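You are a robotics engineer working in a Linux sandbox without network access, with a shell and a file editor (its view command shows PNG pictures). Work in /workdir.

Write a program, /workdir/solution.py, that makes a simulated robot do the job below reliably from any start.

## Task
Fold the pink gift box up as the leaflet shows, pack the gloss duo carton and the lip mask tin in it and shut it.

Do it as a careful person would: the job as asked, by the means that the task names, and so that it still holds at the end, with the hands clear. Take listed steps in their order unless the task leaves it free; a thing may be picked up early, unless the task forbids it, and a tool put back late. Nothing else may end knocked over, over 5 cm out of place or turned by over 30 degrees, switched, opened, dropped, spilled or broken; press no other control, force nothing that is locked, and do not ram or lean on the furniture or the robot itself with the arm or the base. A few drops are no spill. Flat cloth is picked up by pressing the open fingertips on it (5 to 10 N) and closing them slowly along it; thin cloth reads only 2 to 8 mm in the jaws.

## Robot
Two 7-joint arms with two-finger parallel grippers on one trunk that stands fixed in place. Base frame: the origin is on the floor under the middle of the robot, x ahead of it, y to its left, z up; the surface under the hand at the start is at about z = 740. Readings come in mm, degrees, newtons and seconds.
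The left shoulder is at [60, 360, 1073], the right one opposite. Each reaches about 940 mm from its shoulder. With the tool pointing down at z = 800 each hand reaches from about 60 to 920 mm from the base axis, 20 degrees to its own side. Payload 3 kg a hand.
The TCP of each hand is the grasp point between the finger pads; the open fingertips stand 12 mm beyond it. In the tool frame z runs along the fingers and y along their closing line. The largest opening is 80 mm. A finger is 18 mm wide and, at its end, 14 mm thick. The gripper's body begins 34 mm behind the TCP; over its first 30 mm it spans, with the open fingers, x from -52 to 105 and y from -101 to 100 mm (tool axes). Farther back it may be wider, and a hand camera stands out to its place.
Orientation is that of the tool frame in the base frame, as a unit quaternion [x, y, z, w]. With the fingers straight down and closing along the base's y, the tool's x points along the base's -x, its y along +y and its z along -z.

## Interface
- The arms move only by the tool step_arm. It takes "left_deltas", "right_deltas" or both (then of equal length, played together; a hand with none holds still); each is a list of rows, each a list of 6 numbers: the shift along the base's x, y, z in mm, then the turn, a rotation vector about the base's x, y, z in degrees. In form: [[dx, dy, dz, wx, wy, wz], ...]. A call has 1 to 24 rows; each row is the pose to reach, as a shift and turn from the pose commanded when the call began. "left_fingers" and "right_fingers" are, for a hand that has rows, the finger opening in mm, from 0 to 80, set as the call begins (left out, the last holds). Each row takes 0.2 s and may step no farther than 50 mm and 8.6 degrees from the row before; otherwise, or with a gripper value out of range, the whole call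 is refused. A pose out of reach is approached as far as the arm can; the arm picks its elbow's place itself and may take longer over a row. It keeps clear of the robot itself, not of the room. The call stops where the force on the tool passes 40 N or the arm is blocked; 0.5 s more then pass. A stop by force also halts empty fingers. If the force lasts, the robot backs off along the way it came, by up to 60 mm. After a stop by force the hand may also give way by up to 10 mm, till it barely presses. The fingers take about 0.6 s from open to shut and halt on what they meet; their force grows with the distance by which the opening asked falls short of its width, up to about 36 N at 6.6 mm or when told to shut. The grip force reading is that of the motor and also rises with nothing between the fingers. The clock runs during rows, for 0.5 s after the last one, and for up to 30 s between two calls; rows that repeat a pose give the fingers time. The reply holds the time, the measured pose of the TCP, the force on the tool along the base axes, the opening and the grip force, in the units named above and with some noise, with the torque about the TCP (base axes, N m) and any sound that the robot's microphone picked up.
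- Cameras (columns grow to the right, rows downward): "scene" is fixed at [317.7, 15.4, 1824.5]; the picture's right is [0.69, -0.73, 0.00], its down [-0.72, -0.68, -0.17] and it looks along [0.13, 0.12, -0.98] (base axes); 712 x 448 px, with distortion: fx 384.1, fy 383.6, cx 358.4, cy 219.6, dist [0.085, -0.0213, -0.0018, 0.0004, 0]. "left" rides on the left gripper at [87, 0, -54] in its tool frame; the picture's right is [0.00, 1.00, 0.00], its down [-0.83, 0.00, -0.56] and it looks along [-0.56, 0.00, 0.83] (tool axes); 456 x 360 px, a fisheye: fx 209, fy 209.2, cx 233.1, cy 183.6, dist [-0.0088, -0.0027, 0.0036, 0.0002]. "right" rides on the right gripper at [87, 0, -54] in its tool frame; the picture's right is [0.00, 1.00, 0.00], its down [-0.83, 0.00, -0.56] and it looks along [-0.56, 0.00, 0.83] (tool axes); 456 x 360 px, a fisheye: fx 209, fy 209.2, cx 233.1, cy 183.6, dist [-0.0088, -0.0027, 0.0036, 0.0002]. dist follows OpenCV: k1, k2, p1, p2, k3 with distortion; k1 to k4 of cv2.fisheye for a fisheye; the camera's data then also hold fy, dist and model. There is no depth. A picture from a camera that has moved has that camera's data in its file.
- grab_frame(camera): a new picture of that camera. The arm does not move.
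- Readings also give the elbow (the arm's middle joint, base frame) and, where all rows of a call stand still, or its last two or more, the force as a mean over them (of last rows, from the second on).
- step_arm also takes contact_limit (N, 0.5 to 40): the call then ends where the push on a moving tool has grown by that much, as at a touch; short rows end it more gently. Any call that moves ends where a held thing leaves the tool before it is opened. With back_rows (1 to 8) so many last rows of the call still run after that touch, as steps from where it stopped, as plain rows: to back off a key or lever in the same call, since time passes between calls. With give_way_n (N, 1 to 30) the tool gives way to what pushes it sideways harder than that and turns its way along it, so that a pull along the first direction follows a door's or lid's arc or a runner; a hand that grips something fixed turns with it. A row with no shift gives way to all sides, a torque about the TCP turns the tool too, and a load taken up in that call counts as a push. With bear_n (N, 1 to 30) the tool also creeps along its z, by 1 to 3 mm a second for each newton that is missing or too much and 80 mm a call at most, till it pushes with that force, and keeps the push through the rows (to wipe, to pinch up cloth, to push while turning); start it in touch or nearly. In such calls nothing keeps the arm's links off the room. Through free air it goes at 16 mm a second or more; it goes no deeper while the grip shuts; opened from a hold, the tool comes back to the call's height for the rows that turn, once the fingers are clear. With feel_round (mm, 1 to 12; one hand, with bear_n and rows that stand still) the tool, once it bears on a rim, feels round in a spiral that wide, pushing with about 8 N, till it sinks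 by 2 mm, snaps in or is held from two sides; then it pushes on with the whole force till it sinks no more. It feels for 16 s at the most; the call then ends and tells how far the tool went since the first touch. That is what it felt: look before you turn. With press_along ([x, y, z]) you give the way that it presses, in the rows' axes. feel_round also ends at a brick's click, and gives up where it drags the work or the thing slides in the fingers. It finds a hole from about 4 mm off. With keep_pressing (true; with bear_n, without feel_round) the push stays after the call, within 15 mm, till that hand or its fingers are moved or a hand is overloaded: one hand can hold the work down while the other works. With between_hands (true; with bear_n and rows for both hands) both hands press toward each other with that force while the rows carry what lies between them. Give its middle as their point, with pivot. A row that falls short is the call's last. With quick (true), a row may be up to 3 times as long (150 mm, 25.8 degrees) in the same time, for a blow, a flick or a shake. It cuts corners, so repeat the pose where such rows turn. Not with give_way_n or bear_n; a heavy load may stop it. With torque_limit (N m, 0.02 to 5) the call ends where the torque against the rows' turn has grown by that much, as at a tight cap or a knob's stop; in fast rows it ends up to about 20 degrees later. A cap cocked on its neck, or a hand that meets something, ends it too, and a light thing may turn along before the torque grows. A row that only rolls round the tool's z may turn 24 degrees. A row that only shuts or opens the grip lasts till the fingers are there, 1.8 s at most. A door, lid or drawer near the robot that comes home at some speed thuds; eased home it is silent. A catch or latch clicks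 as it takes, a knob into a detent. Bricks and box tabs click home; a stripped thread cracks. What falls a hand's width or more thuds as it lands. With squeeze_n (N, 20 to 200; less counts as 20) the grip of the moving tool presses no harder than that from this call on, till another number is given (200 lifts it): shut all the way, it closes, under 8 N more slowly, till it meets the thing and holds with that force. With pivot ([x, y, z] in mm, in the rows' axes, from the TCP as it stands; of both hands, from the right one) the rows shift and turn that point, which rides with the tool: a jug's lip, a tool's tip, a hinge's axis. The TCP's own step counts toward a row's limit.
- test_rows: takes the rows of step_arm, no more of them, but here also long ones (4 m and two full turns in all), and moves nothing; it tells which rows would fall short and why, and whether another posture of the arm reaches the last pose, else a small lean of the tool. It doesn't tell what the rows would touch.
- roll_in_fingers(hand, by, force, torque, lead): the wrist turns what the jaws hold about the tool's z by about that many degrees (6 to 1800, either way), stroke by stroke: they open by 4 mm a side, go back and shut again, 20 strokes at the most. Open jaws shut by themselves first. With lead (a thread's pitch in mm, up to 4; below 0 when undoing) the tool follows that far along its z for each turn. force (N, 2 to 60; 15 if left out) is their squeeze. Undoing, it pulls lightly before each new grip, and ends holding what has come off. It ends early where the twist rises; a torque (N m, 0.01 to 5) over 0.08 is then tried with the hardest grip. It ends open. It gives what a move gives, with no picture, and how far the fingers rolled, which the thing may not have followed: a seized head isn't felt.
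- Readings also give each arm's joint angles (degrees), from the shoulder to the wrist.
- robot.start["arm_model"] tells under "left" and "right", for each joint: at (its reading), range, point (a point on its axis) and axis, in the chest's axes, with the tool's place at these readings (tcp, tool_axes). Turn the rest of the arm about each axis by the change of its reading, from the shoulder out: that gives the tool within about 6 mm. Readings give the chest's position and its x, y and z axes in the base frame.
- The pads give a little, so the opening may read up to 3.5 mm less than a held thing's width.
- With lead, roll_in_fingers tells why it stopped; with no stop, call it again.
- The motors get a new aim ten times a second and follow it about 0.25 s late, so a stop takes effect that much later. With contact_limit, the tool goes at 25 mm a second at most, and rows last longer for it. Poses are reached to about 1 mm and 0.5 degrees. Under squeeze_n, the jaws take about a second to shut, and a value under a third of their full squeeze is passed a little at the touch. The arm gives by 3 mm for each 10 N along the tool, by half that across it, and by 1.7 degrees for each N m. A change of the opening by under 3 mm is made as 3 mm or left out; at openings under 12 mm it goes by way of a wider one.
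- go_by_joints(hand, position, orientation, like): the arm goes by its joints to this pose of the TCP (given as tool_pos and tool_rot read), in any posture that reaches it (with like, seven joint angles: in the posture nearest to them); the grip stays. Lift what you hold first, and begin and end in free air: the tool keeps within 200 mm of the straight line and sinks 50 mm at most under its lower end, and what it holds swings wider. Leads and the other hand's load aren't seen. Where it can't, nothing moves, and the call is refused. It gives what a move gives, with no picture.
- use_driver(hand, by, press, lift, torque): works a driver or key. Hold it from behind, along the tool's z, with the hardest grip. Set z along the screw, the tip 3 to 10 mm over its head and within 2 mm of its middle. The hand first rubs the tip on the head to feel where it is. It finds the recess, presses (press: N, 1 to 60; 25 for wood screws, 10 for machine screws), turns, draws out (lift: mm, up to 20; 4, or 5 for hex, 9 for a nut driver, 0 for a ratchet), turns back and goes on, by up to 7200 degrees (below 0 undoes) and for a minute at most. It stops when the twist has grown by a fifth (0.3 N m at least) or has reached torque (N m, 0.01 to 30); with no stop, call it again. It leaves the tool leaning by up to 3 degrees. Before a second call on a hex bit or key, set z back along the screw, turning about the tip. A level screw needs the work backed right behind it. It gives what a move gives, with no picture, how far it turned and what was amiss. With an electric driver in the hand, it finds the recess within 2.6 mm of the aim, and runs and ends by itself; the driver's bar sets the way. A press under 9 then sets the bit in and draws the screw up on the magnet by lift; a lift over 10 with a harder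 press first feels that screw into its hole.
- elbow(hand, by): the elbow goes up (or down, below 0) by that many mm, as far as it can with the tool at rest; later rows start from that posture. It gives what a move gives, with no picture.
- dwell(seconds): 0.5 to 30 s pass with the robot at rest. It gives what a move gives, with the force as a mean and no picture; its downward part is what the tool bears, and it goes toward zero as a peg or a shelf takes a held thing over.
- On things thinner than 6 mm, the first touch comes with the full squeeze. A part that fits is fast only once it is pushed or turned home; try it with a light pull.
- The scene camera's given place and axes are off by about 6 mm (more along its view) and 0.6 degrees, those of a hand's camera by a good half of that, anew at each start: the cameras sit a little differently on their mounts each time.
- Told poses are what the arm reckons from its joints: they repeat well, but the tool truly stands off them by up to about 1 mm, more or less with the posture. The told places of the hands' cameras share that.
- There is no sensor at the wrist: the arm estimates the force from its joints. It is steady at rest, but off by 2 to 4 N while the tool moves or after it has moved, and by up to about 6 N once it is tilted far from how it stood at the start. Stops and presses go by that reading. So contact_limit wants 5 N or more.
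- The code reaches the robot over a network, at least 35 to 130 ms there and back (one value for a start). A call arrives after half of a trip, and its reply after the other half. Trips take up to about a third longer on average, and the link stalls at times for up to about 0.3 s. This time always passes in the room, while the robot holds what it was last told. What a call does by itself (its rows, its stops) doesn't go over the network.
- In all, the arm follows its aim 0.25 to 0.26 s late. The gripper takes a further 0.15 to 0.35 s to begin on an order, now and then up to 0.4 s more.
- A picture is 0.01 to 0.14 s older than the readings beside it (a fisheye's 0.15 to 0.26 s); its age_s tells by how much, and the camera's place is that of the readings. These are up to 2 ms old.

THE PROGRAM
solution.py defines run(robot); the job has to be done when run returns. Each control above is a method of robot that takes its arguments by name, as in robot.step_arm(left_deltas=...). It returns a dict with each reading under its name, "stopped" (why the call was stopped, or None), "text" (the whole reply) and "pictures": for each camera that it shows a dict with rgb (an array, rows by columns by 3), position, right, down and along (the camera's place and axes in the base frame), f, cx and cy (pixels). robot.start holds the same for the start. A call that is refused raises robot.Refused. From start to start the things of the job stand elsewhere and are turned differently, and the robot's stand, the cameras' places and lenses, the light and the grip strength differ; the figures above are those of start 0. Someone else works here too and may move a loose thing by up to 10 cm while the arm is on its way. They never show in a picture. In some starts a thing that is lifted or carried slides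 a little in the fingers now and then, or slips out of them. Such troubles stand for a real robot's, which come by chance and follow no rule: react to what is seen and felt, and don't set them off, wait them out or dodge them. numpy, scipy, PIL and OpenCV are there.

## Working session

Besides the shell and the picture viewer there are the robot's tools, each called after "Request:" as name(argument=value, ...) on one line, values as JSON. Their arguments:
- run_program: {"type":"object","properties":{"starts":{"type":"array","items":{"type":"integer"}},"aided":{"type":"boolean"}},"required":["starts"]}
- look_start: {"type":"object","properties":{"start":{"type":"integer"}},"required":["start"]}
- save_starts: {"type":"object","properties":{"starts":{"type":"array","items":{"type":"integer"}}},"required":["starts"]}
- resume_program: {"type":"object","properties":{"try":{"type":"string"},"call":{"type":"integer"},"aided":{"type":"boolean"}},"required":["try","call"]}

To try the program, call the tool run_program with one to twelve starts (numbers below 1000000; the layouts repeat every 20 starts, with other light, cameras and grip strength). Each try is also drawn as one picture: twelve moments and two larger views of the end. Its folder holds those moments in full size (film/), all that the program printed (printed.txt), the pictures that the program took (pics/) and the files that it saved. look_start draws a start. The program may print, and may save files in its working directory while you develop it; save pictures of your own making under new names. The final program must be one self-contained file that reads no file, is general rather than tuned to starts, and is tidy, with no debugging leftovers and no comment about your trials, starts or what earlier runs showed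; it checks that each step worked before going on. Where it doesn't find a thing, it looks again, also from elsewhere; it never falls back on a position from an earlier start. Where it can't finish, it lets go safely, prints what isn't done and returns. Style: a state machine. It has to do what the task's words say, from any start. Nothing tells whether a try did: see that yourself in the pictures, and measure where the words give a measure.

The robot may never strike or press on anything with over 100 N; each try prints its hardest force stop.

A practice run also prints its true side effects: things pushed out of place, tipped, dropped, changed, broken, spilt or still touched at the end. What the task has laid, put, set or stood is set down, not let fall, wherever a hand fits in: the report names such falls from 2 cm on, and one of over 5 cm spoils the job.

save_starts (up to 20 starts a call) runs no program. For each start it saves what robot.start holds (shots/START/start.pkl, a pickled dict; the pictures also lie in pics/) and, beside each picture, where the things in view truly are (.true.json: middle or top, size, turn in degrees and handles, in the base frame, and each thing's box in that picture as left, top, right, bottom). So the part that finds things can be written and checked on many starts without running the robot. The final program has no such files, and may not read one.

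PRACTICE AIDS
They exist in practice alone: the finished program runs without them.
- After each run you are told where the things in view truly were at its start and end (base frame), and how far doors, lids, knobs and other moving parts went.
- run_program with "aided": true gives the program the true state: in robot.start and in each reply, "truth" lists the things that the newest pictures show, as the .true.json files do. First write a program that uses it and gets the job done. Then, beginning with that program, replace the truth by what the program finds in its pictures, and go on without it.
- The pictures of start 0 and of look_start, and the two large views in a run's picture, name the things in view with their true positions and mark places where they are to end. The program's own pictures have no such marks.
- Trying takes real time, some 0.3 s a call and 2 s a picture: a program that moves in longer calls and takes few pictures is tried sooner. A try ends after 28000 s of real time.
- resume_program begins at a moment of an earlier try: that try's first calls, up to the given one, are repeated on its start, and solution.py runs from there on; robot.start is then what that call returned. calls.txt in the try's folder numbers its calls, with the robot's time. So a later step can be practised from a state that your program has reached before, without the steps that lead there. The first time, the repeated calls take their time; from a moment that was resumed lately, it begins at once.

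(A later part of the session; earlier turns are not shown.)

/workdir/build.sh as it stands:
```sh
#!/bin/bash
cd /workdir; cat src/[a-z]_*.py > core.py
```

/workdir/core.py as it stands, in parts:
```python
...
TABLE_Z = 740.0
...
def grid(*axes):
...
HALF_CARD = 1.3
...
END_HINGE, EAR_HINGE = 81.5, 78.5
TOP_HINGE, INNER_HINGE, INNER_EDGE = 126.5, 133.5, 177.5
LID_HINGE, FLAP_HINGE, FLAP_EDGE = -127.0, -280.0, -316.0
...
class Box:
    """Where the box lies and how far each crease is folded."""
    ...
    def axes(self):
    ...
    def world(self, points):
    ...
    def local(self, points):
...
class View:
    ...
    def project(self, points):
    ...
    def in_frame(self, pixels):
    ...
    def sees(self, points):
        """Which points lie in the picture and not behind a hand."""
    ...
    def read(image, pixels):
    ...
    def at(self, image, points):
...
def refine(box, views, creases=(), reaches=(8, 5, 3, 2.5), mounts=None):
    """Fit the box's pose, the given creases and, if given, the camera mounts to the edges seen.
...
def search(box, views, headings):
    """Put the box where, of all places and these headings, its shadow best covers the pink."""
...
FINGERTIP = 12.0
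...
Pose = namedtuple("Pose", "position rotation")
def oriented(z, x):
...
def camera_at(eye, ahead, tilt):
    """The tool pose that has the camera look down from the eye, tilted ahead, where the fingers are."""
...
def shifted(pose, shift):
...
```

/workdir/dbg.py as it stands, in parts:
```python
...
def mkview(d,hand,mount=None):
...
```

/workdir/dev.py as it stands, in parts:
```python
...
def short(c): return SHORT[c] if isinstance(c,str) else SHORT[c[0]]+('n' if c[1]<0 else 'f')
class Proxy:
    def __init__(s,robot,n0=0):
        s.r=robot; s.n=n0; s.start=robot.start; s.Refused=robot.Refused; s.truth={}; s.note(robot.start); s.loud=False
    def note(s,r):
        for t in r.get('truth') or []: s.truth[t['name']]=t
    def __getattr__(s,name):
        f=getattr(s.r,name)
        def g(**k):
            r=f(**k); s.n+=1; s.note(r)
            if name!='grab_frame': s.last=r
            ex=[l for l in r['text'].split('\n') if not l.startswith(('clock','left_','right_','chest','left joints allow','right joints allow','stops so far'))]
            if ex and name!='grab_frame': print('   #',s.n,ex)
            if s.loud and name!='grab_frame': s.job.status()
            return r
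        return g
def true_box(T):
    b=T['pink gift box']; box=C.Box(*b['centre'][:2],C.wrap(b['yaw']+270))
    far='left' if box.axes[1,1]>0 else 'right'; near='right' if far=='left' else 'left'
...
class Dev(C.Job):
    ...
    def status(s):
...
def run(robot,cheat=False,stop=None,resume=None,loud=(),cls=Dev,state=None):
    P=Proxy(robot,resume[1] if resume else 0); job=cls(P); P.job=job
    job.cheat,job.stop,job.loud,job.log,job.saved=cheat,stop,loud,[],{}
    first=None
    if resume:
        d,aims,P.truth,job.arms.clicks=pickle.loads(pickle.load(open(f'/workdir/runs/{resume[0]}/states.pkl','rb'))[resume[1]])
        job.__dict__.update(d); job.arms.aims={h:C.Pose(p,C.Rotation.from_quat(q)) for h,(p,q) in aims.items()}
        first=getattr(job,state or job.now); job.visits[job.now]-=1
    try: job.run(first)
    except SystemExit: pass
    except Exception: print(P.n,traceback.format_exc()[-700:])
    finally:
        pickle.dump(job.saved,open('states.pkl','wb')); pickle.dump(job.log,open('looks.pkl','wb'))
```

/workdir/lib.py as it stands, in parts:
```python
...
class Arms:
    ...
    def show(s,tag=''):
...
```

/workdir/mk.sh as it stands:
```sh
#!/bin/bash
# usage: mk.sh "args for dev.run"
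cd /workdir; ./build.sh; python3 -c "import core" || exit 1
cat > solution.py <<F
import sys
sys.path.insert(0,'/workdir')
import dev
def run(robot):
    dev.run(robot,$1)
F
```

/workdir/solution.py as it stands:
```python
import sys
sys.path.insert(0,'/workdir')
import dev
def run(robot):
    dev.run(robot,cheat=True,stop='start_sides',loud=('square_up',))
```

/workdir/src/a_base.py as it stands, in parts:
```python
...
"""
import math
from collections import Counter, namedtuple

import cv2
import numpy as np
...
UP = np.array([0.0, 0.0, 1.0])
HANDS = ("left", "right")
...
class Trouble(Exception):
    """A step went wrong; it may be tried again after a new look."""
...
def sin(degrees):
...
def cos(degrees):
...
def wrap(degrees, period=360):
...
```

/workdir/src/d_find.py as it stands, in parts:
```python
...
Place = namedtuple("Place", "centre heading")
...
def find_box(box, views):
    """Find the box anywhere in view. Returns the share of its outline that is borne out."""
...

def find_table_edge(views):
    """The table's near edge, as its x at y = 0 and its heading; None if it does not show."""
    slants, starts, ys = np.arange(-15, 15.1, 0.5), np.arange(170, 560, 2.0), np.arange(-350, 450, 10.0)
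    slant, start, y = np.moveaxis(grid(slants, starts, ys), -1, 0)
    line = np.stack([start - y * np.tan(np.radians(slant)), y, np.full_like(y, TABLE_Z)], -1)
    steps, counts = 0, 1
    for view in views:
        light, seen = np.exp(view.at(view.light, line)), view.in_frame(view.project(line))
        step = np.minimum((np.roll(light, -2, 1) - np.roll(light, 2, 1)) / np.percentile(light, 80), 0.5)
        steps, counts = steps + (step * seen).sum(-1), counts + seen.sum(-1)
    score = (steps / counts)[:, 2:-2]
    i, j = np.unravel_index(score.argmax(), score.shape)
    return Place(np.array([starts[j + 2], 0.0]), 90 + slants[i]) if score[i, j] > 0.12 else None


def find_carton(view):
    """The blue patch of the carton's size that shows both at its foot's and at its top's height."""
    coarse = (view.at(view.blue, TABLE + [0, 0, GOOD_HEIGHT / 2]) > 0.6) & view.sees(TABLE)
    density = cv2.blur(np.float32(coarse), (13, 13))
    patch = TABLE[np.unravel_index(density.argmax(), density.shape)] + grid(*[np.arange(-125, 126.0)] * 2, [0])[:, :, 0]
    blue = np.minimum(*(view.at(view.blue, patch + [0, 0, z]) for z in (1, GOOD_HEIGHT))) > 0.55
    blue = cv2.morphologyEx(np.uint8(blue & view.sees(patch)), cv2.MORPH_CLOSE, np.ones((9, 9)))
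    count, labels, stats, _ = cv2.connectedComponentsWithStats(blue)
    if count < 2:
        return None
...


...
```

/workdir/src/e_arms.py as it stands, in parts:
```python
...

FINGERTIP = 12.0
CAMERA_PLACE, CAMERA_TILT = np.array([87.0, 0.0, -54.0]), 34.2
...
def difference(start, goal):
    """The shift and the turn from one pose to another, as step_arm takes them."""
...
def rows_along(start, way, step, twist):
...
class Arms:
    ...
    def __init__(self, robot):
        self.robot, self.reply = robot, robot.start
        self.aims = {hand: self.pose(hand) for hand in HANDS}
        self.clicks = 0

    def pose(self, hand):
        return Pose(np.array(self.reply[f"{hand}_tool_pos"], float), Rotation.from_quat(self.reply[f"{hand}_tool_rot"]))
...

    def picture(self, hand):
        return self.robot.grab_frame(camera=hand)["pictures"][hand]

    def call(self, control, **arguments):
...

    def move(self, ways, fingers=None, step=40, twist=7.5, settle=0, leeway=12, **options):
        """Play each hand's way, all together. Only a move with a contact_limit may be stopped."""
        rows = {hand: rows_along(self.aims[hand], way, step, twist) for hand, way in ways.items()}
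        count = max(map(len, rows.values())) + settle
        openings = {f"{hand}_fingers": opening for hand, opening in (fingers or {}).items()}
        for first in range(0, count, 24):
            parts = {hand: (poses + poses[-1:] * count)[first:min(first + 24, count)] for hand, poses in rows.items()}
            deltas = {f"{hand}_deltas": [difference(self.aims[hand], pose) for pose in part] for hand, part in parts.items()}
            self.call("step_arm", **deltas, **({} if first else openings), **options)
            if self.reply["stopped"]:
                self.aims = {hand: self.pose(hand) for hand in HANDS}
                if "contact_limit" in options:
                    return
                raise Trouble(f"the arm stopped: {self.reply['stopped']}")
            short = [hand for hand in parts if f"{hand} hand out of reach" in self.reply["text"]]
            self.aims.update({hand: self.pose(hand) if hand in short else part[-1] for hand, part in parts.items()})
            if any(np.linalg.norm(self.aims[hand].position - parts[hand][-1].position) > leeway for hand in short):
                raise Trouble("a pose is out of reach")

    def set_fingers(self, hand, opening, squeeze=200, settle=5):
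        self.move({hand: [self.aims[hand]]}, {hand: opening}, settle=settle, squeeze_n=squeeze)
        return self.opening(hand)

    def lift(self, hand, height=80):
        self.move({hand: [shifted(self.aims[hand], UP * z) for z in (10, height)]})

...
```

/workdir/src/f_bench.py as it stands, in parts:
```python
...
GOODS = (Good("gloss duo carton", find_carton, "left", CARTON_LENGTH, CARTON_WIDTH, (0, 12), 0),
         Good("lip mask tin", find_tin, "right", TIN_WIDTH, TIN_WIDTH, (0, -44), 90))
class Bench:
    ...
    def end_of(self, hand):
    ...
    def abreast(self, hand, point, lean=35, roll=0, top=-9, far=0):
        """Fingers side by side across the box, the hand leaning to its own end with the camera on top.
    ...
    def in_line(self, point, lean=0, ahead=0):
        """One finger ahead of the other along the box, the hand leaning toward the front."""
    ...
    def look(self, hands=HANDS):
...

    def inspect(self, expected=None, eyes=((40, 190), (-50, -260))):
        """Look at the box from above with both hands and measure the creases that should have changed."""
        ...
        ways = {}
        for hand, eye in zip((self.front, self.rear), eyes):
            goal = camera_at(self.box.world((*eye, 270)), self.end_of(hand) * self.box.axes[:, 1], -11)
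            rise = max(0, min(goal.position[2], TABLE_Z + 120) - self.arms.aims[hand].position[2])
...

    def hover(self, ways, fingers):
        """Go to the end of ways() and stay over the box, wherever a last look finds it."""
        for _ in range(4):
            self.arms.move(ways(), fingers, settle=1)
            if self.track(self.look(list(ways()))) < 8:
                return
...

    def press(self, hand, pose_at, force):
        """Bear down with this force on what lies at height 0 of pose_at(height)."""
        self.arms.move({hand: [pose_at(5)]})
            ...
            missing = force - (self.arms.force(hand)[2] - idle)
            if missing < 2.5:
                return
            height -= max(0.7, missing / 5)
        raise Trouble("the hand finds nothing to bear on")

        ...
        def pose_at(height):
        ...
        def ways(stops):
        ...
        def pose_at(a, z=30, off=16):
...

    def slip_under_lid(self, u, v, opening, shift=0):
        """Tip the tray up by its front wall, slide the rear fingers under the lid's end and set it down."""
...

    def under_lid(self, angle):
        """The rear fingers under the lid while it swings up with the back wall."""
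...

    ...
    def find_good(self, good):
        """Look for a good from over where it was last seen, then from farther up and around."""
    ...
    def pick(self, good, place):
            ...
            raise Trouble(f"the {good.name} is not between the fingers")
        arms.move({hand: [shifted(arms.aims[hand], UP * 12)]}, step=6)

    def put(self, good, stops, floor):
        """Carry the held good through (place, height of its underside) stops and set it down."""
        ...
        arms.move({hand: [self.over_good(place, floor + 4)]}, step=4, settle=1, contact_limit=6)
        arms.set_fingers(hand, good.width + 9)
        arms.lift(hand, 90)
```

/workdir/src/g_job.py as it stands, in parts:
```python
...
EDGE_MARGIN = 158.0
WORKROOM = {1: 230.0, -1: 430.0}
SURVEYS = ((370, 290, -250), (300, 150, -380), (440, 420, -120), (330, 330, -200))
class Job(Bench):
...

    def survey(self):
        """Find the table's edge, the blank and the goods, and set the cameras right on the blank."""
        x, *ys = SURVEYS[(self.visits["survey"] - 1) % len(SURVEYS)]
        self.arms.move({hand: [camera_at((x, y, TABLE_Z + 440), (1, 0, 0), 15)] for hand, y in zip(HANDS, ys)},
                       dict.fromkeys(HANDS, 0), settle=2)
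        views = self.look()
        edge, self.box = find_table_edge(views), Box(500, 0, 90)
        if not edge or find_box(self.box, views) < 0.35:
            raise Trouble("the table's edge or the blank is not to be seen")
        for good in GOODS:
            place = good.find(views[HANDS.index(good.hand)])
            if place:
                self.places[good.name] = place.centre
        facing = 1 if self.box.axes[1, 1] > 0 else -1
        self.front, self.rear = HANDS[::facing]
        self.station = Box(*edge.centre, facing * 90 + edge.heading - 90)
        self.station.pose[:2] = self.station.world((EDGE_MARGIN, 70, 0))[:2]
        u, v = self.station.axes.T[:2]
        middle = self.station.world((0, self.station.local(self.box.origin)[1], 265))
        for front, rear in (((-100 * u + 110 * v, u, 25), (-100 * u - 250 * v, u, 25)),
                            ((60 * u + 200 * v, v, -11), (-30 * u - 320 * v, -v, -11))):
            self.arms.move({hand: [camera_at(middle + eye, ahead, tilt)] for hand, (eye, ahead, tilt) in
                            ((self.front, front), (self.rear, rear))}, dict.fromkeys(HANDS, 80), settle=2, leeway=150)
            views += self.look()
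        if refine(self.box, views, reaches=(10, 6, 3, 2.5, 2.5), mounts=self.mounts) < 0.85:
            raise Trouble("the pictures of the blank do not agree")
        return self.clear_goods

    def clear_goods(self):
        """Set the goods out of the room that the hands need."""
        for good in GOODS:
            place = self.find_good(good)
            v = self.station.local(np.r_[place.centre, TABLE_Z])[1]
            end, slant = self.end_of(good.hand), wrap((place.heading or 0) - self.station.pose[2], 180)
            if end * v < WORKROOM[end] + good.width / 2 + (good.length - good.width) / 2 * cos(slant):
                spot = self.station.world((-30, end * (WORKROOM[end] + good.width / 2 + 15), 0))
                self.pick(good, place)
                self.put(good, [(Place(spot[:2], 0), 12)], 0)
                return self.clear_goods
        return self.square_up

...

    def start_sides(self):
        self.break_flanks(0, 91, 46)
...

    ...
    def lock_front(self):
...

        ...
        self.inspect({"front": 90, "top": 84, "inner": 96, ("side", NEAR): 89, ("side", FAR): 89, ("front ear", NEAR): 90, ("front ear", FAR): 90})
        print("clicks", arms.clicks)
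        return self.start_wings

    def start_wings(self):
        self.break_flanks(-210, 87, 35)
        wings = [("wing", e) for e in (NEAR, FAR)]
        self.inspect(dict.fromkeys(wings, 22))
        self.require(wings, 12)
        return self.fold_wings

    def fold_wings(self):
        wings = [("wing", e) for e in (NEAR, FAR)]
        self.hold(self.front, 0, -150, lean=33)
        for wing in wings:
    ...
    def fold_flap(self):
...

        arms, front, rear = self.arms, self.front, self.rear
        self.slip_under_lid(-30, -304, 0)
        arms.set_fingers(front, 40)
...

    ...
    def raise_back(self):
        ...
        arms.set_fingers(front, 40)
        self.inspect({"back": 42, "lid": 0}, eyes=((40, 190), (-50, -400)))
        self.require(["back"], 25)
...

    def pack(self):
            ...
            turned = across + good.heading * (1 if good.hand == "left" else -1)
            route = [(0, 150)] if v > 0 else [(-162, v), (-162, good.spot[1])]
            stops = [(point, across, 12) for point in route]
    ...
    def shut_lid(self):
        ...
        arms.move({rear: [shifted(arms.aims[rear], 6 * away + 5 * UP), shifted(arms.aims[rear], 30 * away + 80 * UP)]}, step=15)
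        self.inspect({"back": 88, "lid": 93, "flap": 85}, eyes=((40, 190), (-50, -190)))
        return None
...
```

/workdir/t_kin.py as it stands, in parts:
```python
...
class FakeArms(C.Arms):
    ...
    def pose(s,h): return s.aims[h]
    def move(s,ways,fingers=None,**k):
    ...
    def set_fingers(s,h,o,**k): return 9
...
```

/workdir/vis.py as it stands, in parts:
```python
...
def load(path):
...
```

View /workdir/tmp/m.png

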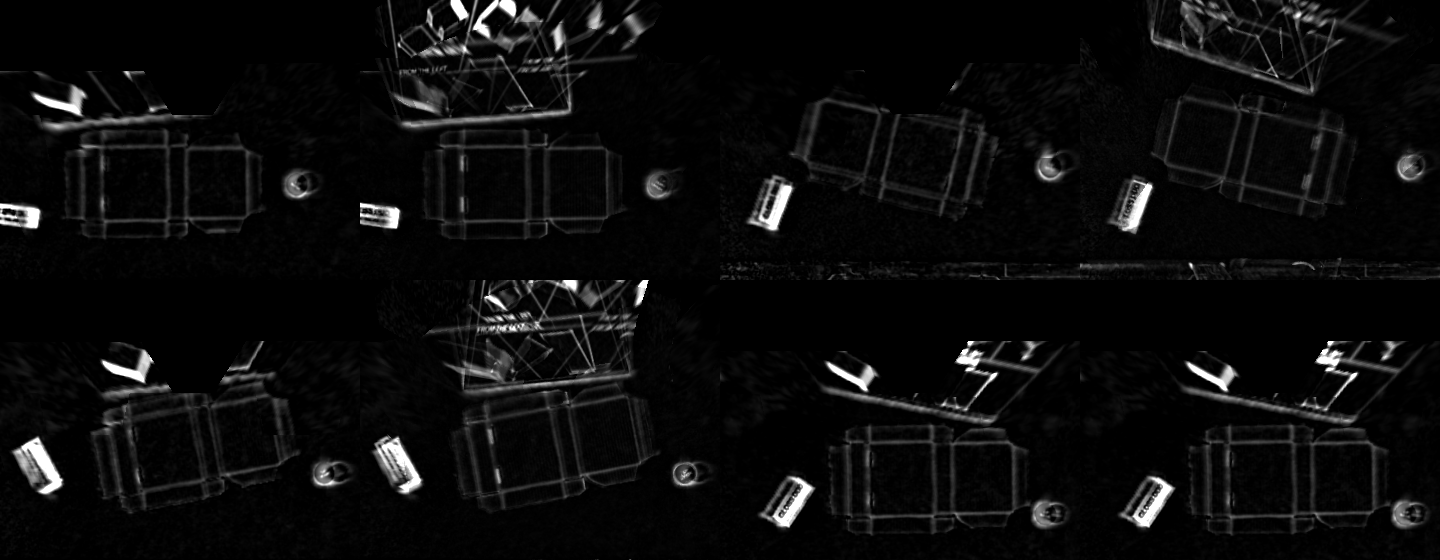

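```bash
cd /workdir; python3 - <<'E'
s=open('src/d_find.py').read()
old=s[s.index("def find_table_edge"):s.index("def find_carton")]
s=s.replace(old,'''def lines_across(starts, most_slant):
    """Points along straight lines over the table, by slant, by x at y = 0, and by y."""
    slants = np.tan(np.radians(np.arange(-most_slant, most_slant + 0.1, 1.0)))
    slant, start, y = np.moveaxis(grid(slants, starts, np.arange(-350, 450, 10.0)), -1, 0)
    return np.stack([start + slant * y, y, np.full_like(y, TABLE_Z)], -1)


def find_table_edge(views):
    """Points along the table's near edge, where the dark floor ends; None if it does not show."""
    lines, steps, counts = lines_across(np.arange(170, 560, 2.0), 12), 0, 1
    for view in views:
        light, seen = np.exp(view.at(view.light, lines)), view.in_frame(view.project(lines))
        step = np.minimum((light[:, 4:] - light[:, :-4]) / np.percentile(light, 80), 0.5)
        steps, counts = steps + (step * seen[:, 2:-2]).sum(-1), counts + seen[:, 2:-2].sum(-1)
    score = steps / counts
    return lines[:, 2:-2][np.unravel_index(score.argmax(), score.shape)] if score.max() > 0.12 else None


def find_leaflet_foot(views, nearest):
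    """Points along the dark line on which the leaflet stands; None if it does not show."""
    lines, darks, counts = lines_across(np.arange(nearest, nearest + 400, 3.0), 24), 0, 1e-9
    for view in views:
        dark = cv2.morphologyEx(view.light, cv2.MORPH_BLACKHAT, np.ones((7, 7))) * (view.pink < 0.5)
        seen = view.sees(lines)
        darks, counts = darks + np.minimum(view.at(dark, lines), 0.12) * seen, counts + seen
    marked = darks / counts > 0.05
    score = (darks / counts * marked).sum(-1)
    ahead = np.cumsum(marked, 1).sum(-1)
    best = np.unravel_index((score / (1 + ahead / 1500)).argmax(), score.shape)
    return lines[best][marked[best]] if marked[best].sum() > 20 else None


''')
open('src/d_find.py','w').write(s)
E
./build.sh; cat > t_leaf.py <<'E'
from dbg import *
import time
for f in ('049_start101','049_start107','049_start116','048_start113'):
    D=pickle.load(open(f'runs/{f}/data.pkl','rb')); T=D['truth2']
    views=[mkview(D[k+'_'+h],h) for k in ('survey','home','std') for h in C.HANDS if k+'_'+h in D]
    t=time.time(); e=C.find_table_edge(views[:2]); l=C.find_leaflet_foot(views,e[:,0].mean()+250)
    print(e[[0,-1],:2].ravel(),l[[0,-1],:2].ravel(),len(l),time.time()-t,T.get('gift box leaflet',{}).get('centre'),T.get('gift box leaflet',{}).get('yaw'))
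E
python3 t_leaf.py
```

```text
[ 300. -350.  300.  440.] [719.75 -20.   683.88 390.  ] 42 4.5457258224487305 [798.0, 190.0, 873.0] -86.0
[ 348. -350.  348.  440.] [767.26 -70.   890.73 310.  ] 39 4.319551467895508 None None
[ 298. -350.  298.  440.] [ 763.87 -170.    720.77  240.  ] 42 4.511963844299316 None None
[ 246. -350.  246.  440.] [ 647.01 -180.    728.65  240.  ] 43 1.5915515422821045 [782.0, 11.0, 873.0] -101.0
```

```bash
cd /workdir; python3 - <<'E'
s=open('src/d_find.py').read()
s=s.replace('''    score = (darks / counts * marked).sum(-1)
    ahead = np.cumsum(marked, 1).sum(-1)
    best = np.unravel_index((score / (1 + ahead / 1500)).argmax(), score.shape)
''','''    score = (darks / counts * marked).sum(-1)
    best = np.unravel_index(score.argmax(), score.shape)
''').replace("np.arange(nearest, nearest + 400, 3.0), 24)","np.arange(nearest, nearest + 300, 4.0), 22)")
open('src/d_find.py','w').write(s)

s=open('src/g_job.py').read()
old=s[s.index("    def survey"):s.index("    def start_sides")]
s=s.replace(old,'''    def survey(self):
        """Find the blank, the goods and the free part of the table, and set the cameras right on the blank."""
        x, *ys = SURVEYS[(self.visits["survey"] - 1) % len(SURVEYS)]
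        self.arms.move({hand: [camera_at((x, y, TABLE_Z + 440), (1, 0, 0), 15)] for hand, y in zip(HANDS, ys)},
                       dict.fromkeys(HANDS, 0), settle=2, leeway=150)
        views = self.look()
        edge, self.box = find_table_edge(views), Box(500, 0, 90)
        if edge is None or find_box(self.box, views) < 0.35:
            raise Trouble("the table's edge or the blank is not to be seen")
        for good in GOODS:
            place = good.find(views[HANDS.index(good.hand)])
            if place:
                self.places[good.name] = place.centre
        x, y, _ = self.box.world((0, (INNER_EDGE + FLAP_EDGE) / 2, 0))
        for eyes in ([((max(x - 150, 360), y + e * 180), (1, 0, 0), 25) for e in (1, -1)],
                     [((x + 30, y + e * 250), (0, e, 0), -11) for e in (1, -1)]):
            self.arms.move({hand: [camera_at((*eye, TABLE_Z + 265), ahead, tilt)] for hand, (eye, ahead, tilt) in zip(HANDS, eyes)},
                           dict.fromkeys(HANDS, 80), settle=2, leeway=150)
            views += self.look()
        if refine(self.box, views, reaches=(10, 6, 3, 2.5, 2.5), mounts=self.mounts) < 0.85:
            raise Trouble("the pictures of the blank do not agree")
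        self.choose_station(edge, find_leaflet_foot(views, edge[:, 0].mean() + 290))
        return self.clear_goods

    def choose_station(self, edge, foot):
        """Where the blank is best folded: square to the table, clear of the robot and of the leaflet."""
        facing = 1 if self.box.axes[1, 1] > 0 else -1
        self.front, self.rear = HANDS[::facing]
        nearest = edge[abs(edge[:, 1]) < 300, 0].max() + EDGE_MARGIN
        farthest = nearest if foot is None else foot[abs(foot[:, 1]) < 200, 0].min(initial=np.inf) - LEAFLET_MARGIN
        self.station = Box(max(nearest, min(farthest, 520)), 30 * facing, 90 * facing)

    def clear_goods(self):
        """Set the goods out of the room that the hands need."""
        for good in GOODS:
            place = self.find_good(good)
            end, v = self.end_of(good.hand), self.station.local(np.r_[place.centre, TABLE_Z])[1]
            if end * v < WORKROOM + good.width / 2 + (good.length - good.width) / 2 * abs(sin(place.heading or 0)):
                spot = self.station.world((15, end * (WORKROOM + good.width / 2 + 15), 0))
                self.pick(good, place)
                self.put(good, [(Place(spot[:2], 0), 12)], 0)
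                return self.clear_goods
        return self.square_up

    def square_up(self):
        """Drag the blank to its station under the fingertips of both hands."""
        marks = np.array([(0, END_HINGE, 0), (0, FLAP_HINGE, 0)])
        for _ in range(6):
            self.inspect()
            if (abs(self.station.local(self.box.world(marks)) - marks) < (8, 15, 1)).all():
                return self.start_sides
            self.drag()
        raise Trouble("the blank does not follow the fingers")

    def drag(self):
        def fingertips(hand, box, height):
            outward = self.end_of(hand) * self.station.axes[:, 1]
            along, camera_side = -outward * sin(20) - UP * cos(20), -outward * cos(20) + UP * sin(20)
            point = box.world((0, 60 if hand == self.front else -180, 2 * HALF_CARD + height))
            return Pose(point - FINGERTIP * along + 9 * camera_side, oriented(along, camera_side))

        self.hover(lambda: {hand: [fingertips(hand, self.box, 60)] for hand in HANDS}, dict.fromkeys(HANDS, 0))
        heights = {hand: self.press(hand, partial(fingertips, hand, self.box), 10) for hand in HANDS}
        change = self.station.pose - self.box.pose
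        change[2] = wrap(change[2])
        between = [Box(*(self.box.pose + k * change)) for k in np.linspace(0, 1, 2 + int(np.linalg.norm(change * (1, 1, 3)) / 10))]
        self.arms.move({hand: [fingertips(hand, box, heights[hand]) for box in between] for hand in HANDS}, settle=1)
        self.box = between[-1]

''')
s=s.replace("WORKROOM = {1: 230.0, -1: 430.0}","LEAFLET_MARGIN = 212.0\nWORKROOM = 335.0")
s=s.replace('''        print("clicks", arms.clicks)
        return self.start_wings
''','''        print("clicks", arms.clicks)
        return self.shift_tray

    def shift_tray(self):
        """Draw the tray forward by its front wall, so that the lid comes between the arms."""
        self.grip_tray()
        self.box.pose = np.r_[self.station.world((0, 140, 0))[:2], self.station.pose[2]]
        self.arms.move({self.front: [shifted(self.arms.aims[self.front], UP), self.tray_grip(2)]}, step=15, twist=2)
        self.arms.move({self.front: [self.tray_grip(0)]})
        self.arms.set_fingers(self.front, 40)
        self.inspect()
        return self.start_wings
''')
s=s.replace("self.slip_under_lid(-30, -304, 0)","self.slip_under_lid(-30, -304, 0)").replace("route = [(0, 150)] if v > 0 else [(-162, v), (-162, good.spot[1])]","route = [(0, 150)] if v > 0 else [(-162, -370), (-162, good.spot[1])]")
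s=s.replace("eyes=((40, 190), (-50, -400))","rear_eye=-400").replace("eyes=((40, 190), (-50, -190))","rear_eye=-190")
open('src/g_job.py','w').write(s)

s=open('src/f_bench.py').read()
s=s.replace("def inspect(self, expected=None, eyes=((40, 190), (-50, -260))):","def inspect(self, expected=None, rear_eye=-240):")
s=s.replace("""        for hand, eye in zip((self.front, self.rear), eyes):
            goal = camera_at(self.box.world((*eye, 270))""","""        for hand, v in ((self.front, 170), (self.rear, rear_eye)):
            goal = camera_at(self.box.world((30, v, 260))""")
s=s.replace("""            if missing < 2.5:
                return
""","""            if missing < 2.5:
                return height
""").replace('''of pose_at(height)."""''','''of pose_at(height). Returns the height asked."""''')
old=s[s.index("    def slip_under_lid"):s.index("    def under_lid")]
s=s.replace(old,'''    def tray_grip(self, angle):
        """The front hand's pose on the front wall when the tray's rear is tipped up by this angle."""
        return self.in_line((0, END_HINGE - 3.5 + 28 * sin(angle), 28 + min(angle, 1)), angle)

    def grip_tray(self):
        self.hover(lambda: {self.front: [self.in_line((0, 78, 100))]}, {self.front: 40})
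        self.arms.move({self.front: [self.tray_grip(0)]}, step=15)
        if not 4 < self.arms.set_fingers(self.front, 0) < 16:
            raise Trouble("the front wall is not between the fingers")

    def slip_under_lid(self, u, v, opening, shift=0):
        """Tip the tray up by its front wall, slide the rear fingers under the lid's end and set it down."""
        arms, front, rear = self.arms, self.front, self.rear
        self.grip_tray()
        arms.move({front: [self.tray_grip(7)]}, twist=2)
        self.box.pose[:2] += shift * self.box.axes[:2, 0]
        arms.move({front: [self.tray_grip(7)]}, step=10)
        nose = [self.abreast(rear, (u, v + dv, z), 42, top=9) for dv, z in ((-30, 80), (-30, 15), (0, 14))]
        arms.move({rear: nose[:2]}, {rear: opening}, step=25)
        arms.move({rear: nose[2:]}, step=8)
        arms.move({front: [self.tray_grip(0)]}, twist=2)

''')
open('src/f_bench.py','w').write(s)
s=open('src/a_base.py').read()
s=s.replace("from collections import Counter, namedtuple\n","from collections import Counter, namedtuple\nfrom functools import partial\n")
open('src/a_base.py','w').write(s)
s=open('dev.py').read()
s=s.replace("""            if name!='grab_frame': s.last=r
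""","""            if name!='grab_frame':
                for h in C.HANDS:
                    q=np.array(r[h+'_joint angles']); q0=np.array(s.last[h+'_joint angles']); rg=RANGE; m=np.minimum(q-rg[:,0],rg[:,1]-q)
                    d=np.linalg.norm(np.subtract(r[h+'_tool_pos'],s.last[h+'_tool_pos'])); de=np.linalg.norm(np.subtract(r[h+'_elbow'],s.last[h+'_elbow']))
                    if (m.min()<5 and d>20) or de>d+120: print(f'   j{s.n} {h[0]}',q.round(0).astype(int),f'm{m.min():.0f} elbow {de:.0f} tool {d:.0f}')
                    s.joints.append((s.n,h,q,r[h+'_tool_pos'],r[h+'_elbow']))
                s.last=r
""").replace("s.loud=False","s.loud=False; s.last=robot.start; s.joints=[]").replace("class Proxy:","RANGE=np.array([[-164.0, 164.0], [-99.0, 99.0], [-164.0, 164.0], [6.0, 174.0], [-164.0, 164.0], [-33.0, 179.0], [-209.0, 119.0]])\nclass Proxy:")
s=s.replace("pickle.dump(job.log,open('looks.pkl','wb'))","pickle.dump(job.log,open('looks.pkl','wb')); pickle.dump(P.joints,open('joints.pkl','wb'))")
s=s.replace("if ex and name!='grab_frame': print('   #',s.n,ex)","if ex and name!='grab_frame': print('   #',s.n,[l[:150] for l in ex])")
s=s.replace("except Exception: print(P.n,traceback.format_exc()[-700:])","except Exception as e: print(P.n,repr(e)[:200],[(f.name,f.lineno) for f in traceback.extract_tb(e.__traceback__)][-4:]); job.status()")
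open('dev.py','w').write(s)
E
./mk.sh "cheat=True"
```

```text
(no output)
```

Request:
run_program(starts=[15], aided=true)

```text
start 15: the program ran to its end; ended at 55 s after 40 calls; force stops 1, the hardest at 40 N; side effects: gift box is still touched; gift box lid is still touched; picture: runs/053_start15/film.png
truly, at the start (base frame, mm): pink gift box middle [426.0, 130.0, 741.0], turned -170.0 degrees; gloss duo carton middle [495.0, 460.0, 749.0], turned 48.0 degrees; pink gift box inside top [426.0, 129.0, 743.0], turned -170.0 degrees; lip mask tin middle [441.0, -269.0, 749.0], turned -71.0 degrees; pink gift box left lid wing middle [563.0, -55.0, 741.0], turned to 0.0 degrees (shut 90.0, open 0.0); pink gift box lid flap middle [476.0, -163.0, 741.0], turned to 0.0 degrees (shut 90.0, open 0.0); pink gift box lid middle [460.0, -70.0, 741.0], turned to 0.0 degrees (shut 90.0, open 0.0); pink gift box left back ear middle [555.0, 48.0, 741.0], turned to 0.0 degrees (shut 90.0, open 0.0); pink gift box left front ear middle [520.0, 255.0, 741.0], turned to -0.0 degrees (shut 90.0, open 0.0); pink gift box back wall middle [443.0, 28.0, 741.0], turned to -0.0 degrees (shut 90.0, open 0.0); gift box leaflet middle [746.0, 128.0, 873.0], turned -81.0 degrees; pink gift box inner wall middle [399.0, 284.0, 741.0], turned to 0.0 degrees (shut 90.0, open 0.0); pink gift box wall top middle [403.0, 259.0, 741.0], turned to -0.0 degrees (shut 90.0, open 0.0); pink gift box right lid wing middle [358.0, -90.0, 741.0], turned to 0.0 degrees (shut 90.0, open 0.0); pink gift box front wall middle [408.0, 233.0, 741.0], turned to -0.0 degrees (shut 90.0, open 0.0); pink gift box left side middle [538.0, 150.0, 741.0], turned to 0.0 degrees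 (shut 90.0, open 0.0)
truly, at the end (base frame, mm): pink gift box middle [428.0, 101.0, 741.0], turned -173.0 degrees; gloss duo carton middle [495.0, 460.0, 749.0], turned 48.0 degrees; pink gift box inside top [428.0, 99.0, 743.0], turned -173.0 degrees; pink gift box lid middle [454.0, -101.0, 741.0], turned to 0.0 degrees (shut 90.0, open 0.0); pink gift box front wall middle [414.0, 204.0, 742.0], turned to 0.0 degrees (shut 90.0, open 0.0); pink gift box back wall middle [441.0, -3.0, 742.0], turned to -0.0 degrees (shut 90.0, open 0.0); pink gift box wall top middle [411.0, 230.0, 742.0], turned to -0.0 degrees (shut 90.0, open 0.0); pink gift box inner wall middle [408.0, 255.0, 742.0], turned to -0.0 degrees (shut 90.0, open 0.0); pink gift box right lid wing middle [351.0, -117.0, 742.0], turned to 0.2 degrees (shut 90.0, open 0.0); pink gift box left lid wing middle [558.0, -90.0, 742.0], turned to 0.2 degrees (shut 90.0, open 0.0); pink gift box lid flap middle [466.0, -195.0, 742.0], turned to 0.5 degrees (shut 90.0, open 0.0); pink gift box right front ear middle [301.0, 192.0, 742.0], turned to 0.1 degrees (shut 90.0, open 0.0); pink gift box right side middle [315.0, 86.0, 742.0], turned to 0.2 degrees (shut 90.0, open 0.0); pink gift box left front ear middle [527.0, 221.0, 742.0], turned to 0.0 degrees (shut 90.0, open 0.0); pink gift box left side middle [541.0, 115.0, 742.0], turned to 0.2 degrees (shut 90.0, open 0.0); pink gift box right back ear middle [328.0, -17.0, 742.0], turned to 0.2 degrees (shut 90.0, open 0.0)
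truly, parts that move: pink gift box left lid wing turns from 90 (shut) to 0 (open) degrees: 0 at the start, 0 to 0.2 on the way, 0.2 at the end; pink gift box lid flap turns from 90 (shut) to 0 (open) degrees: 0 at the start, 0 to 0.5 on the way, 0.5 at the end; pink gift box lid turns from 90 (shut) to 0 (open) degrees: 0 at the start, 0 to 0 on the way, 0 at the end; pink gift box left back ear turns from 90 (shut) to 0 (open) degrees: 0 at the start, 0 to 0 on the way, 0 at the end; pink gift box left front ear turns from 90 (shut) to 0 (open) degrees: -0 at the start, -0 to -0 on the way, 0 at the end; pink gift box back wall turns from 90 (shut) to 0 (open) degrees: -0 at the start, -0 to -0 on the way, -0 at the end; pink gift box inner wall turns from 90 (shut) to 0 (open) degrees: 0 at the start, 0 to 0 on the way, -0 at the end; pink gift box wall top turns from 90 (shut) to 0 (open) degrees: -0 at the start, -0 to -0 on the way, -0 at the end
[0] t=0 survey [0. 0. 0.]
[9] t=11 clear_goods [425.8 131.   99.7]
   # 20 ["stopped in row 5 (right hand): the force on the tool changed by as much as was asked; the commanded pose now lies on the row's line, as far along as t"]
[22] t=36 clear_goods [425.8 131.   99.7]
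[26] t=38 square_up [425.8 131.   99.7]
   # 40 ['stopped in row 6 (left hand): the force on the tool passed its limit at 40 N (the readings are from after the stop); the commanded pose is now the mea']
40 Trouble('the arm stopped: stopped in row 6 (left hand): the force on the tool passed its limit at 40 N (the readings are from after the stop); the commanded pose is now the measured one') [('enter', 1097), ('square_up', 839), ('drag', 854), ('move', 525)]
     40 F [-4. 21.  6.] [-3.  1.  3.] w10 L [ -12. -202.    6.] [1. 0. 2.] w0
```

```bash
cd /workdir; grep -n -B2 -A14 "drag" runs/013_start0/solution.py | head -50; grep -n "drag" -A1 runs/013_start0/printed.txt | cut -c1-250 | head -20; cat runs/053_start15/calls.txt | tail -14
```

```text
16-        p=A.cmd['right']; d=max(-25,452-A.truth['pink gift box']['centre'][0])
17-        if d>-2: break
18:        A.move(right=(p[0]+[d,0,0],p[1]),bear_n=10,step=5); rep('drag')
19-    p=A.cmd['right']
20-    A.move(right=(p[0]+[0,0,60],p[1]),hold=1); A.sync()
21-    B=Box(A)
22-    hz=(0,-sind(45),-cosd(45)); hx=(0,0,1)
23-    at=(-9,0,12)
24-    T=lambda u,z,tilt=40:B.tip((u,-25,z),(sind(tilt),0,-cosd(tilt)),(-1,0,0),at)
25-    A.move(right=T(-160,60),rf=0)
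26-    A.move(left=B.tip((20,45,80),hz,hx),lf=0)
27-    A.move(left=B.tip((20,45,14),hz,hx))
28-    A.move(left=[A.cmd['left']]*8,bear_n=18,keep_pressing=True,press_along=[0,0,-1])
29-    A.move(right=T(-150,-4)); A.move(right=T(-127,-4),step=5,hold=2); rep('under')
30-    for z in (10,20):
31-        A.move(right=T(-127,z),step=2,hold=2); rep(f'z{z}')
32-        A.move(right=T(-127,-3),step=5,hold=1); rep('off')
2:4 drag ang 0.1 tip [-21.3 -60.    3.5] F [4.7, -2.7, 6.9] L [-0.7, -0.5, 0.1] [525.0, 73.0, 741.0]
3:5 drag ang 0.1 tip [-47.6 -59.9   3.4] F [4.0, -1.3, 8.5] L [-0.8, -0.8, 0.0] [506.0, 73.0, 741.0]
4:6 drag ang 0.1 tip [-71.5 -59.9   3.4] F [7.7, -3.1, 9.3] L [-0.8, -0.8, -0.1] [489.0, 74.0, 741.0]
5:7 drag ang 0.1 tip [-96.9 -59.9   3.4] F [3.8, -2.7, 9.1] L [-1.0, -0.5, -0.1] [472.0, 75.0, 741.0]
6:8 drag ang 0.1 tip [-116.8  -59.8    3.4] F [3.4, -3.8, 11.2] L [-1.0, -0.8, -0.3] [457.0, 76.0, 741.0]
7:9 drag ang 0.1 tip [-121.9  -60.1    3.4] F [1.5, -3.6, 10.5] L [-1.0, -0.8, -0.3] [454.0, 76.0, 741.0]
8:10 drag ang 0.1 tip [-123.7  -60.1    3.4] F [4.9, -2.0, 9.5] L [-1.0, -0.8, -0.2] [452.0, 76.0, 741.0]
9-  # 16 ["right hand out of reach, approached as far as the arm can: row 2 (row 2: the arm would meet the robot's body; short by 24.0 mm and 0.0 degrees)"]
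27 42.6 s step_arm
28 42.7 s grab_frame
29 42.8 s grab_frame
30 44.8 s step_arm
31 44.9 s grab_frame
32 45.1 s grab_frame
33 46.2 s step_arm
34 47.5 s step_arm
35 48.5 s step_arm
36 49.5 s step_arm
37 50.7 s step_arm
38 51.8 s step_arm
39 52.8 s step_arm
40 54.6 s step_arm
```

```bash
cd /workdir; python3 - <<'E'
s=open('src/g_job.py').read()
s=s.replace('''        heights = {hand: self.press(hand, partial(fingertips, hand, self.box), 10) for hand in HANDS}
''','''        self.arms.move({hand: [fingertips(hand, self.box, height) for height in (6, 0)] for hand in HANDS}, step=20)
''')
old=s[s.index("        between = [Box("):s.index("    def start_sides")]
s=s.replace(old,'''        steps = np.linspace(0, 1, 2 + int(np.linalg.norm(change * (1, 1, 3)) / 4))
        between = [Box(*(self.box.pose + k * change)) for k in np.r_[0, 0, steps]]
        self.arms.move({hand: [fingertips(hand, box, 0) for box in between] for hand in HANDS}, bear_n=8, press_along=[0, 0, -1])
        self.box = between[-1]

''')
open('src/g_job.py','w').write(s)
s=open('src/f_bench.py').read()
s=s.replace("return height\n","return\n").replace(" Returns the height asked.","")
s=s.replace('''            self.arms.move(ways(), fingers, settle=1)
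''','''            self.arms.move(ways(), fingers, settle=2)
            self.arms.take_bearings(ways())
''')
open('src/f_bench.py','w').write(s)
s=open('src/e_arms.py').read()
s=s.replace('''                self.aims = {hand: self.pose(hand) for hand in HANDS}
                if "contact''','''                self.take_bearings(HANDS)
                if "contact''')
s=s.replace('''            self.aims.update({hand: self.pose(hand) if hand in short else part[-1] for hand, part in parts.items()})
''','''            self.aims.update({hand: part[-1] for hand, part in parts.items()})
            self.take_bearings(parts if "bear_n" in options else short)
''')
s=s.replace('''    def picture(self''','''    def take_bearings(self, hands):
        """Reckon the next moves from where these hands stand."""
        self.aims.update({hand: self.pose(hand) for hand in hands})

    def picture(self''')
open('src/e_arms.py','w').write(s)
s=open('src/a_base.py').read()
s=s.replace("from functools import partial\n","")
open('src/a_base.py','w').write(s)
E
./mk.sh "cheat=True,resume=('053_start15',26),loud=('square_up',)"
```

```text
(no output)
```

Request:
resume_program(try="053_start15", call=26, aided=true)

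```text
start 15: the program ran to its end; ended at 343 s after 178 calls; force stops 0; side effects: gift box front is still touched; gift box inner is still touched; gift box back is still touched; picture: runs/054_start15/film.png
truly, at the start (base frame, mm): pink gift box middle [426.0, 130.0, 741.0], turned -170.0 degrees; gloss duo carton middle [495.0, 460.0, 749.0], turned 48.0 degrees; pink gift box inside top [426.0, 129.0, 743.0], turned -170.0 degrees; lip mask tin middle [441.0, -269.0, 749.0], turned -71.0 degrees; pink gift box left lid wing middle [563.0, -55.0, 741.0], turned to 0.0 degrees (shut 90.0, open 0.0); pink gift box lid flap middle [476.0, -163.0, 741.0], turned to 0.0 degrees (shut 90.0, open 0.0); pink gift box lid middle [460.0, -70.0, 741.0], turned to 0.0 degrees (shut 90.0, open 0.0); pink gift box left back ear middle [555.0, 48.0, 741.0], turned to 0.0 degrees (shut 90.0, open 0.0); pink gift box left front ear middle [520.0, 255.0, 741.0], turned to -0.0 degrees (shut 90.0, open 0.0); pink gift box back wall middle [443.0, 28.0, 741.0], turned to -0.0 degrees (shut 90.0, open 0.0); gift box leaflet middle [746.0, 128.0, 873.0], turned -81.0 degrees; pink gift box inner wall middle [399.0, 284.0, 741.0], turned to 0.0 degrees (shut 90.0, open 0.0); pink gift box wall top middle [403.0, 259.0, 741.0], turned to -0.0 degrees (shut 90.0, open 0.0); pink gift box right lid wing middle [358.0, -90.0, 741.0], turned to 0.0 degrees (shut 90.0, open 0.0); pink gift box front wall middle [408.0, 233.0, 741.0], turned to -0.0 degrees (shut 90.0, open 0.0); pink gift box left side middle [538.0, 150.0, 741.0], turned to 0.0 degrees (shut 90.0, open 0.0)
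truly, at the end (base frame, mm): pink gift box middle [439.0, 36.0, 741.0], turned -176.0 degrees; gloss duo carton middle [495.0, 460.0, 749.0], turned 48.0 degrees; pink gift box inside top [439.0, 34.0, 743.0], turned -176.0 degrees; lip mask tin middle [443.0, -346.0, 749.0], turned -71.0 degrees; pink gift box inner wall middle [434.0, 100.0, 766.0], turned to 53.8 degrees (shut 90.0, open 0.0); pink gift box front wall middle [433.0, 118.0, 764.0], turned to 88.6 degrees (shut 90.0, open 0.0); pink gift box wall top middle [433.0, 115.0, 786.0], turned to 98.2 degrees (shut 90.0, open 0.0); pink gift box back wall middle [446.0, -68.0, 741.0], turned to -0.0 degrees (shut 90.0, open 0.0); pink gift box left back ear middle [509.0, -40.0, 763.0], turned to 85.4 degrees (shut 90.0, open 0.0); pink gift box right back ear middle [378.0, -47.0, 763.0], turned to 90.8 degrees (shut 90.0, open 0.0); pink gift box lid middle [452.0, -167.0, 741.0], turned to 0.0 degrees (shut 90.0, open 0.0); pink gift box left side middle [529.0, 42.0, 764.0], turned to 91.3 degrees (shut 90.0, open 0.0); pink gift box right side middle [348.0, 29.0, 764.0], turned to 91.2 degrees (shut 90.0, open 0.0); pink gift box right lid wing middle [348.0, -177.0, 742.0], turned to 0.3 degrees (shut 90.0, open 0.0); pink gift box left lid wing middle [556.0, -163.0, 742.0], turned to 0.2 degrees (shut 90.0, open 0.0); pink gift box lid flap middle [459.0, -262.0, 742.0], turned to 0.1 degrees (shut 90.0, open 0.0)
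truly, parts that move: pink gift box left lid wing turns from 90 (shut) to 0 (open) degrees: 0 at the start, 0 to 0.3 on the way, 0.2 at the end; pink gift box lid flap turns from 90 (shut) to 0 (open) degrees: 0 at the start, 0 to 0.1 on the way, 0.1 at the end; pink gift box lid turns from 90 (shut) to 0 (open) degrees: 0 at the start, -0.1 to 0.5 on the way, 0 at the end; pink gift box left back ear turns from 90 (shut) to 0 (open) degrees: 0 at the start, -20 to 148.3 on the way, 85.4 at the end; pink gift box left front ear turns from 90 (shut) to 0 (open) degrees: -0 at the start, -19.6 to 147.5 on the way, 89.6 at the end; pink gift box back wall turns from 90 (shut) to 0 (open) degrees: -0 at the start, -0.4 to 0.2 on the way, -0 at the end; pink gift box inner wall turns from 90 (shut) to 0 (open) degrees: 0 at the start, -2.9 to 53.8 on the way, 53.8 at the end; pink gift box wall top turns from 90 (shut) to 0 (open) degrees: -0 at the start, -0 to 135.3 on the way, 98.2 at the end
[26] t=38 square_up [425.8 131.   99.7]
     27 F [ 30. 185. 151.] [ 0.  1. -1.] w80 L [  30. -255.  152.] [-0. -0.  1.] w80
     30 F [-2. 51. 66.] [-2.  1. -2.] w0 L [   2. -171.   66.] [-0.  2.  2.] w0
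     33 F [-1. 52.  6.] [-2.  1.  1.] w0 L [   2. -172.    6.] [2. 4. 5.] w0
     34 F [ -5. -25.   6.] [-1.  3.  6.] w0 L [ -35. -247.    6.] [2. 2. 8.] w0
     35 F [ -7. -49.   6.] [0. 3. 4.] w0 L [ -45. -269.    6.] [ 1.  3. 10.] w0
     36 F [ 31. 183. 151.] [-1.  1. -1.] w80 L [  30. -255.  150.] [1. 1. 2.] w80
     39 F [ 0. 50. 64.] [ 0. -0.  0.] w0 L [   1. -172.   64.] [3. 1. 1.] w0
     42 F [-1. 52.  6.] [-2. -1. -1.] w0 L [  -0. -172.    6.] [ 2. -1.  4.] w0
     43 F [-2. 38.  6.] [-0.  4.  9.] w0 L [ -15. -186.    6.] [ 2.  4. 11.] w0
     44 F [ 30. 183. 149.] [-1.  1. -1.] w80 L [  29. -255.  149.] [1. 1. 0.] w80
[46] t=65 start_sides [429.7  33.4  91.2]
  58 q=1.00 err[ 0.6  0.8 -0.4] [431.  34.  92.] sn=18 sf=22
[58] t=82 fold_sides [431.6  34.8  91.6]
  65 q=1.00 err[-0.   2.2 -0.2] [431.  34.  92.] 
  83 q=0.99 err[0.4 1.5 0.5] [432.  33.  91.] sn=83 fen=-6 ben=-6 sf=83 fef=-6 bef=-6
[83] t=127 fold_back_ears [432.4  34.5  91.5]
  90 q=0.84 err[  0.6 -14.2   0.7] [432.  33.  91.] 
  108 q=0.99 err[ 0.7  0.8 -0.3] [438.  38.  94.] sn=80 ben=91 sf=83 bef=86
[108] t=175 fold_front_ears [438.7  38.8  93.7]
  134 q=1.00 err[-0.1  1.2 -0.3] [439.  38.  94.] sn=84 fen=85 sf=84 fef=85
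[134] t=224 start_roll [438.9  39.2  93.7]
  152 q=1.00 err[-0.1  0.9 -0.2] [439.  37.  94.] T=17 I=3
[152] t=252 crease_roll [438.9  37.9  93.8]
  170 q=1.00 err[-0.1  2.2 -0.3] [439.  36.  94.] T=78 I=4
[170] t=283 raise_front [438.9  38.2  93.7]
  172 q=0.76 err[-0.5  4.4 -0.4] [439.  36.  94.] 
w 2.8
  190 q=0.92 err[ 0.2  1.7 -0.2] [439.  35.  94.] F=44 T=65 I=3
[190] t=315 lock_front [439.2  36.7  93.8]
   # 204 ['stopped in row 5 (left hand): the held thing left the tool; the commanded pose is now the measured one']
204 Trouble('the arm stopped: stopped in row 5 (left hand): the held thing left the tool; the commanded pose is now the measured one') [('enter', 74), ('enter', 1103), ('lock_front', 953), ('move', 528)]
     204 F [-0. 70. 15.] [-1. -1. -0.] w27 L [  -2. -116.    9.] [2. 2. 2.] w60
```

```bash
cd /workdir; python3 - <<'E'
s=open('src/e_arms.py').read()
old=s[s.index("    def move(self"):s.index("    def set_fingers")]
s=s.replace(old,'''    def move(self, ways, fingers=None, step=40, twist=7.5, settle=0, leeway=12, **options):
        """Play each hand's way, all together. Only a move with a contact_limit may be stopped."""
        rows = {hand: rows_along(self.aims[hand], way, step, twist) for hand, way in ways.items()}
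        count = max(map(len, rows.values())) + settle
        rows = {hand: (poses + poses[-1:] * count)[:count] for hand, poses in rows.items()}
        deltas = {f"{hand}_deltas": [difference(self.aims[hand], pose) for pose in poses[:MOST_ROWS]] for hand, poses in rows.items()}
        self.call("step_arm", **deltas, **{f"{hand}_fingers": width for hand, width in (fingers or {}).items()}, **options)
        done, stop = min(count, MOST_ROWS), self.reply["stopped"]
        if stop:
            self.take_bearings(HANDS)
            if "contact_limit" in options and "left the tool" not in stop:
                return
            if self.carrying or "left the tool" not in stop:
                raise Trouble(f"the arm {stop}")
            done = min(int(re.search(r"\\d+", stop).group()), count) - 1
        else:
            self.aims.update({hand: poses[done - 1] for hand, poses in rows.items()})
            short = [hand for hand in rows if f"{hand} hand out of reach" in self.reply["text"]]
            self.take_bearings(rows if "bear_n" in options else short)
            if any(np.linalg.norm(self.aims[hand].position - rows[hand][done - 1].position) > leeway for hand in short):
                raise Trouble("a pose is out of reach")
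        if done < count:
            self.move({hand: poses[done:] for hand, poses in rows.items()}, None, 1.1 * step, min(1.1 * twist, 8.5), 0, leeway, **options)

''')
s=s.replace("FINGERTIP = 12.0","MOST_ROWS = 24\nFINGERTIP = 12.0").replace("        self.clicks = 0\n","        self.clicks = 0\n        self.carrying = None\n")
s=s.replace("1.1 * step, min(1.1 * twist, 8.5)","45, 8")
open('src/e_arms.py','w').write(s)
s=open('src/a_base.py').read()
s=s.replace("import math\n","import math\nimport re\n")
open('src/a_base.py','w').write(s)
s=open('src/f_bench.py').read()
s=s.replace('''        arms.move({hand: [shifted(arms.aims[hand], UP * 12)]}, step=6)''','''        arms.carrying = good
        arms.move({hand: [shifted(arms.aims[hand], UP * 12)]}, step=6)''').replace('''        arms.set_fingers(hand, good.width + 9)''','''        arms.carrying = None
        arms.set_fingers(hand, good.width + 9)''')
open('src/f_bench.py','w').write(s)
E
./mk.sh "cheat=True,resume=('054_start15',190)"
```

```text
(no output)
```

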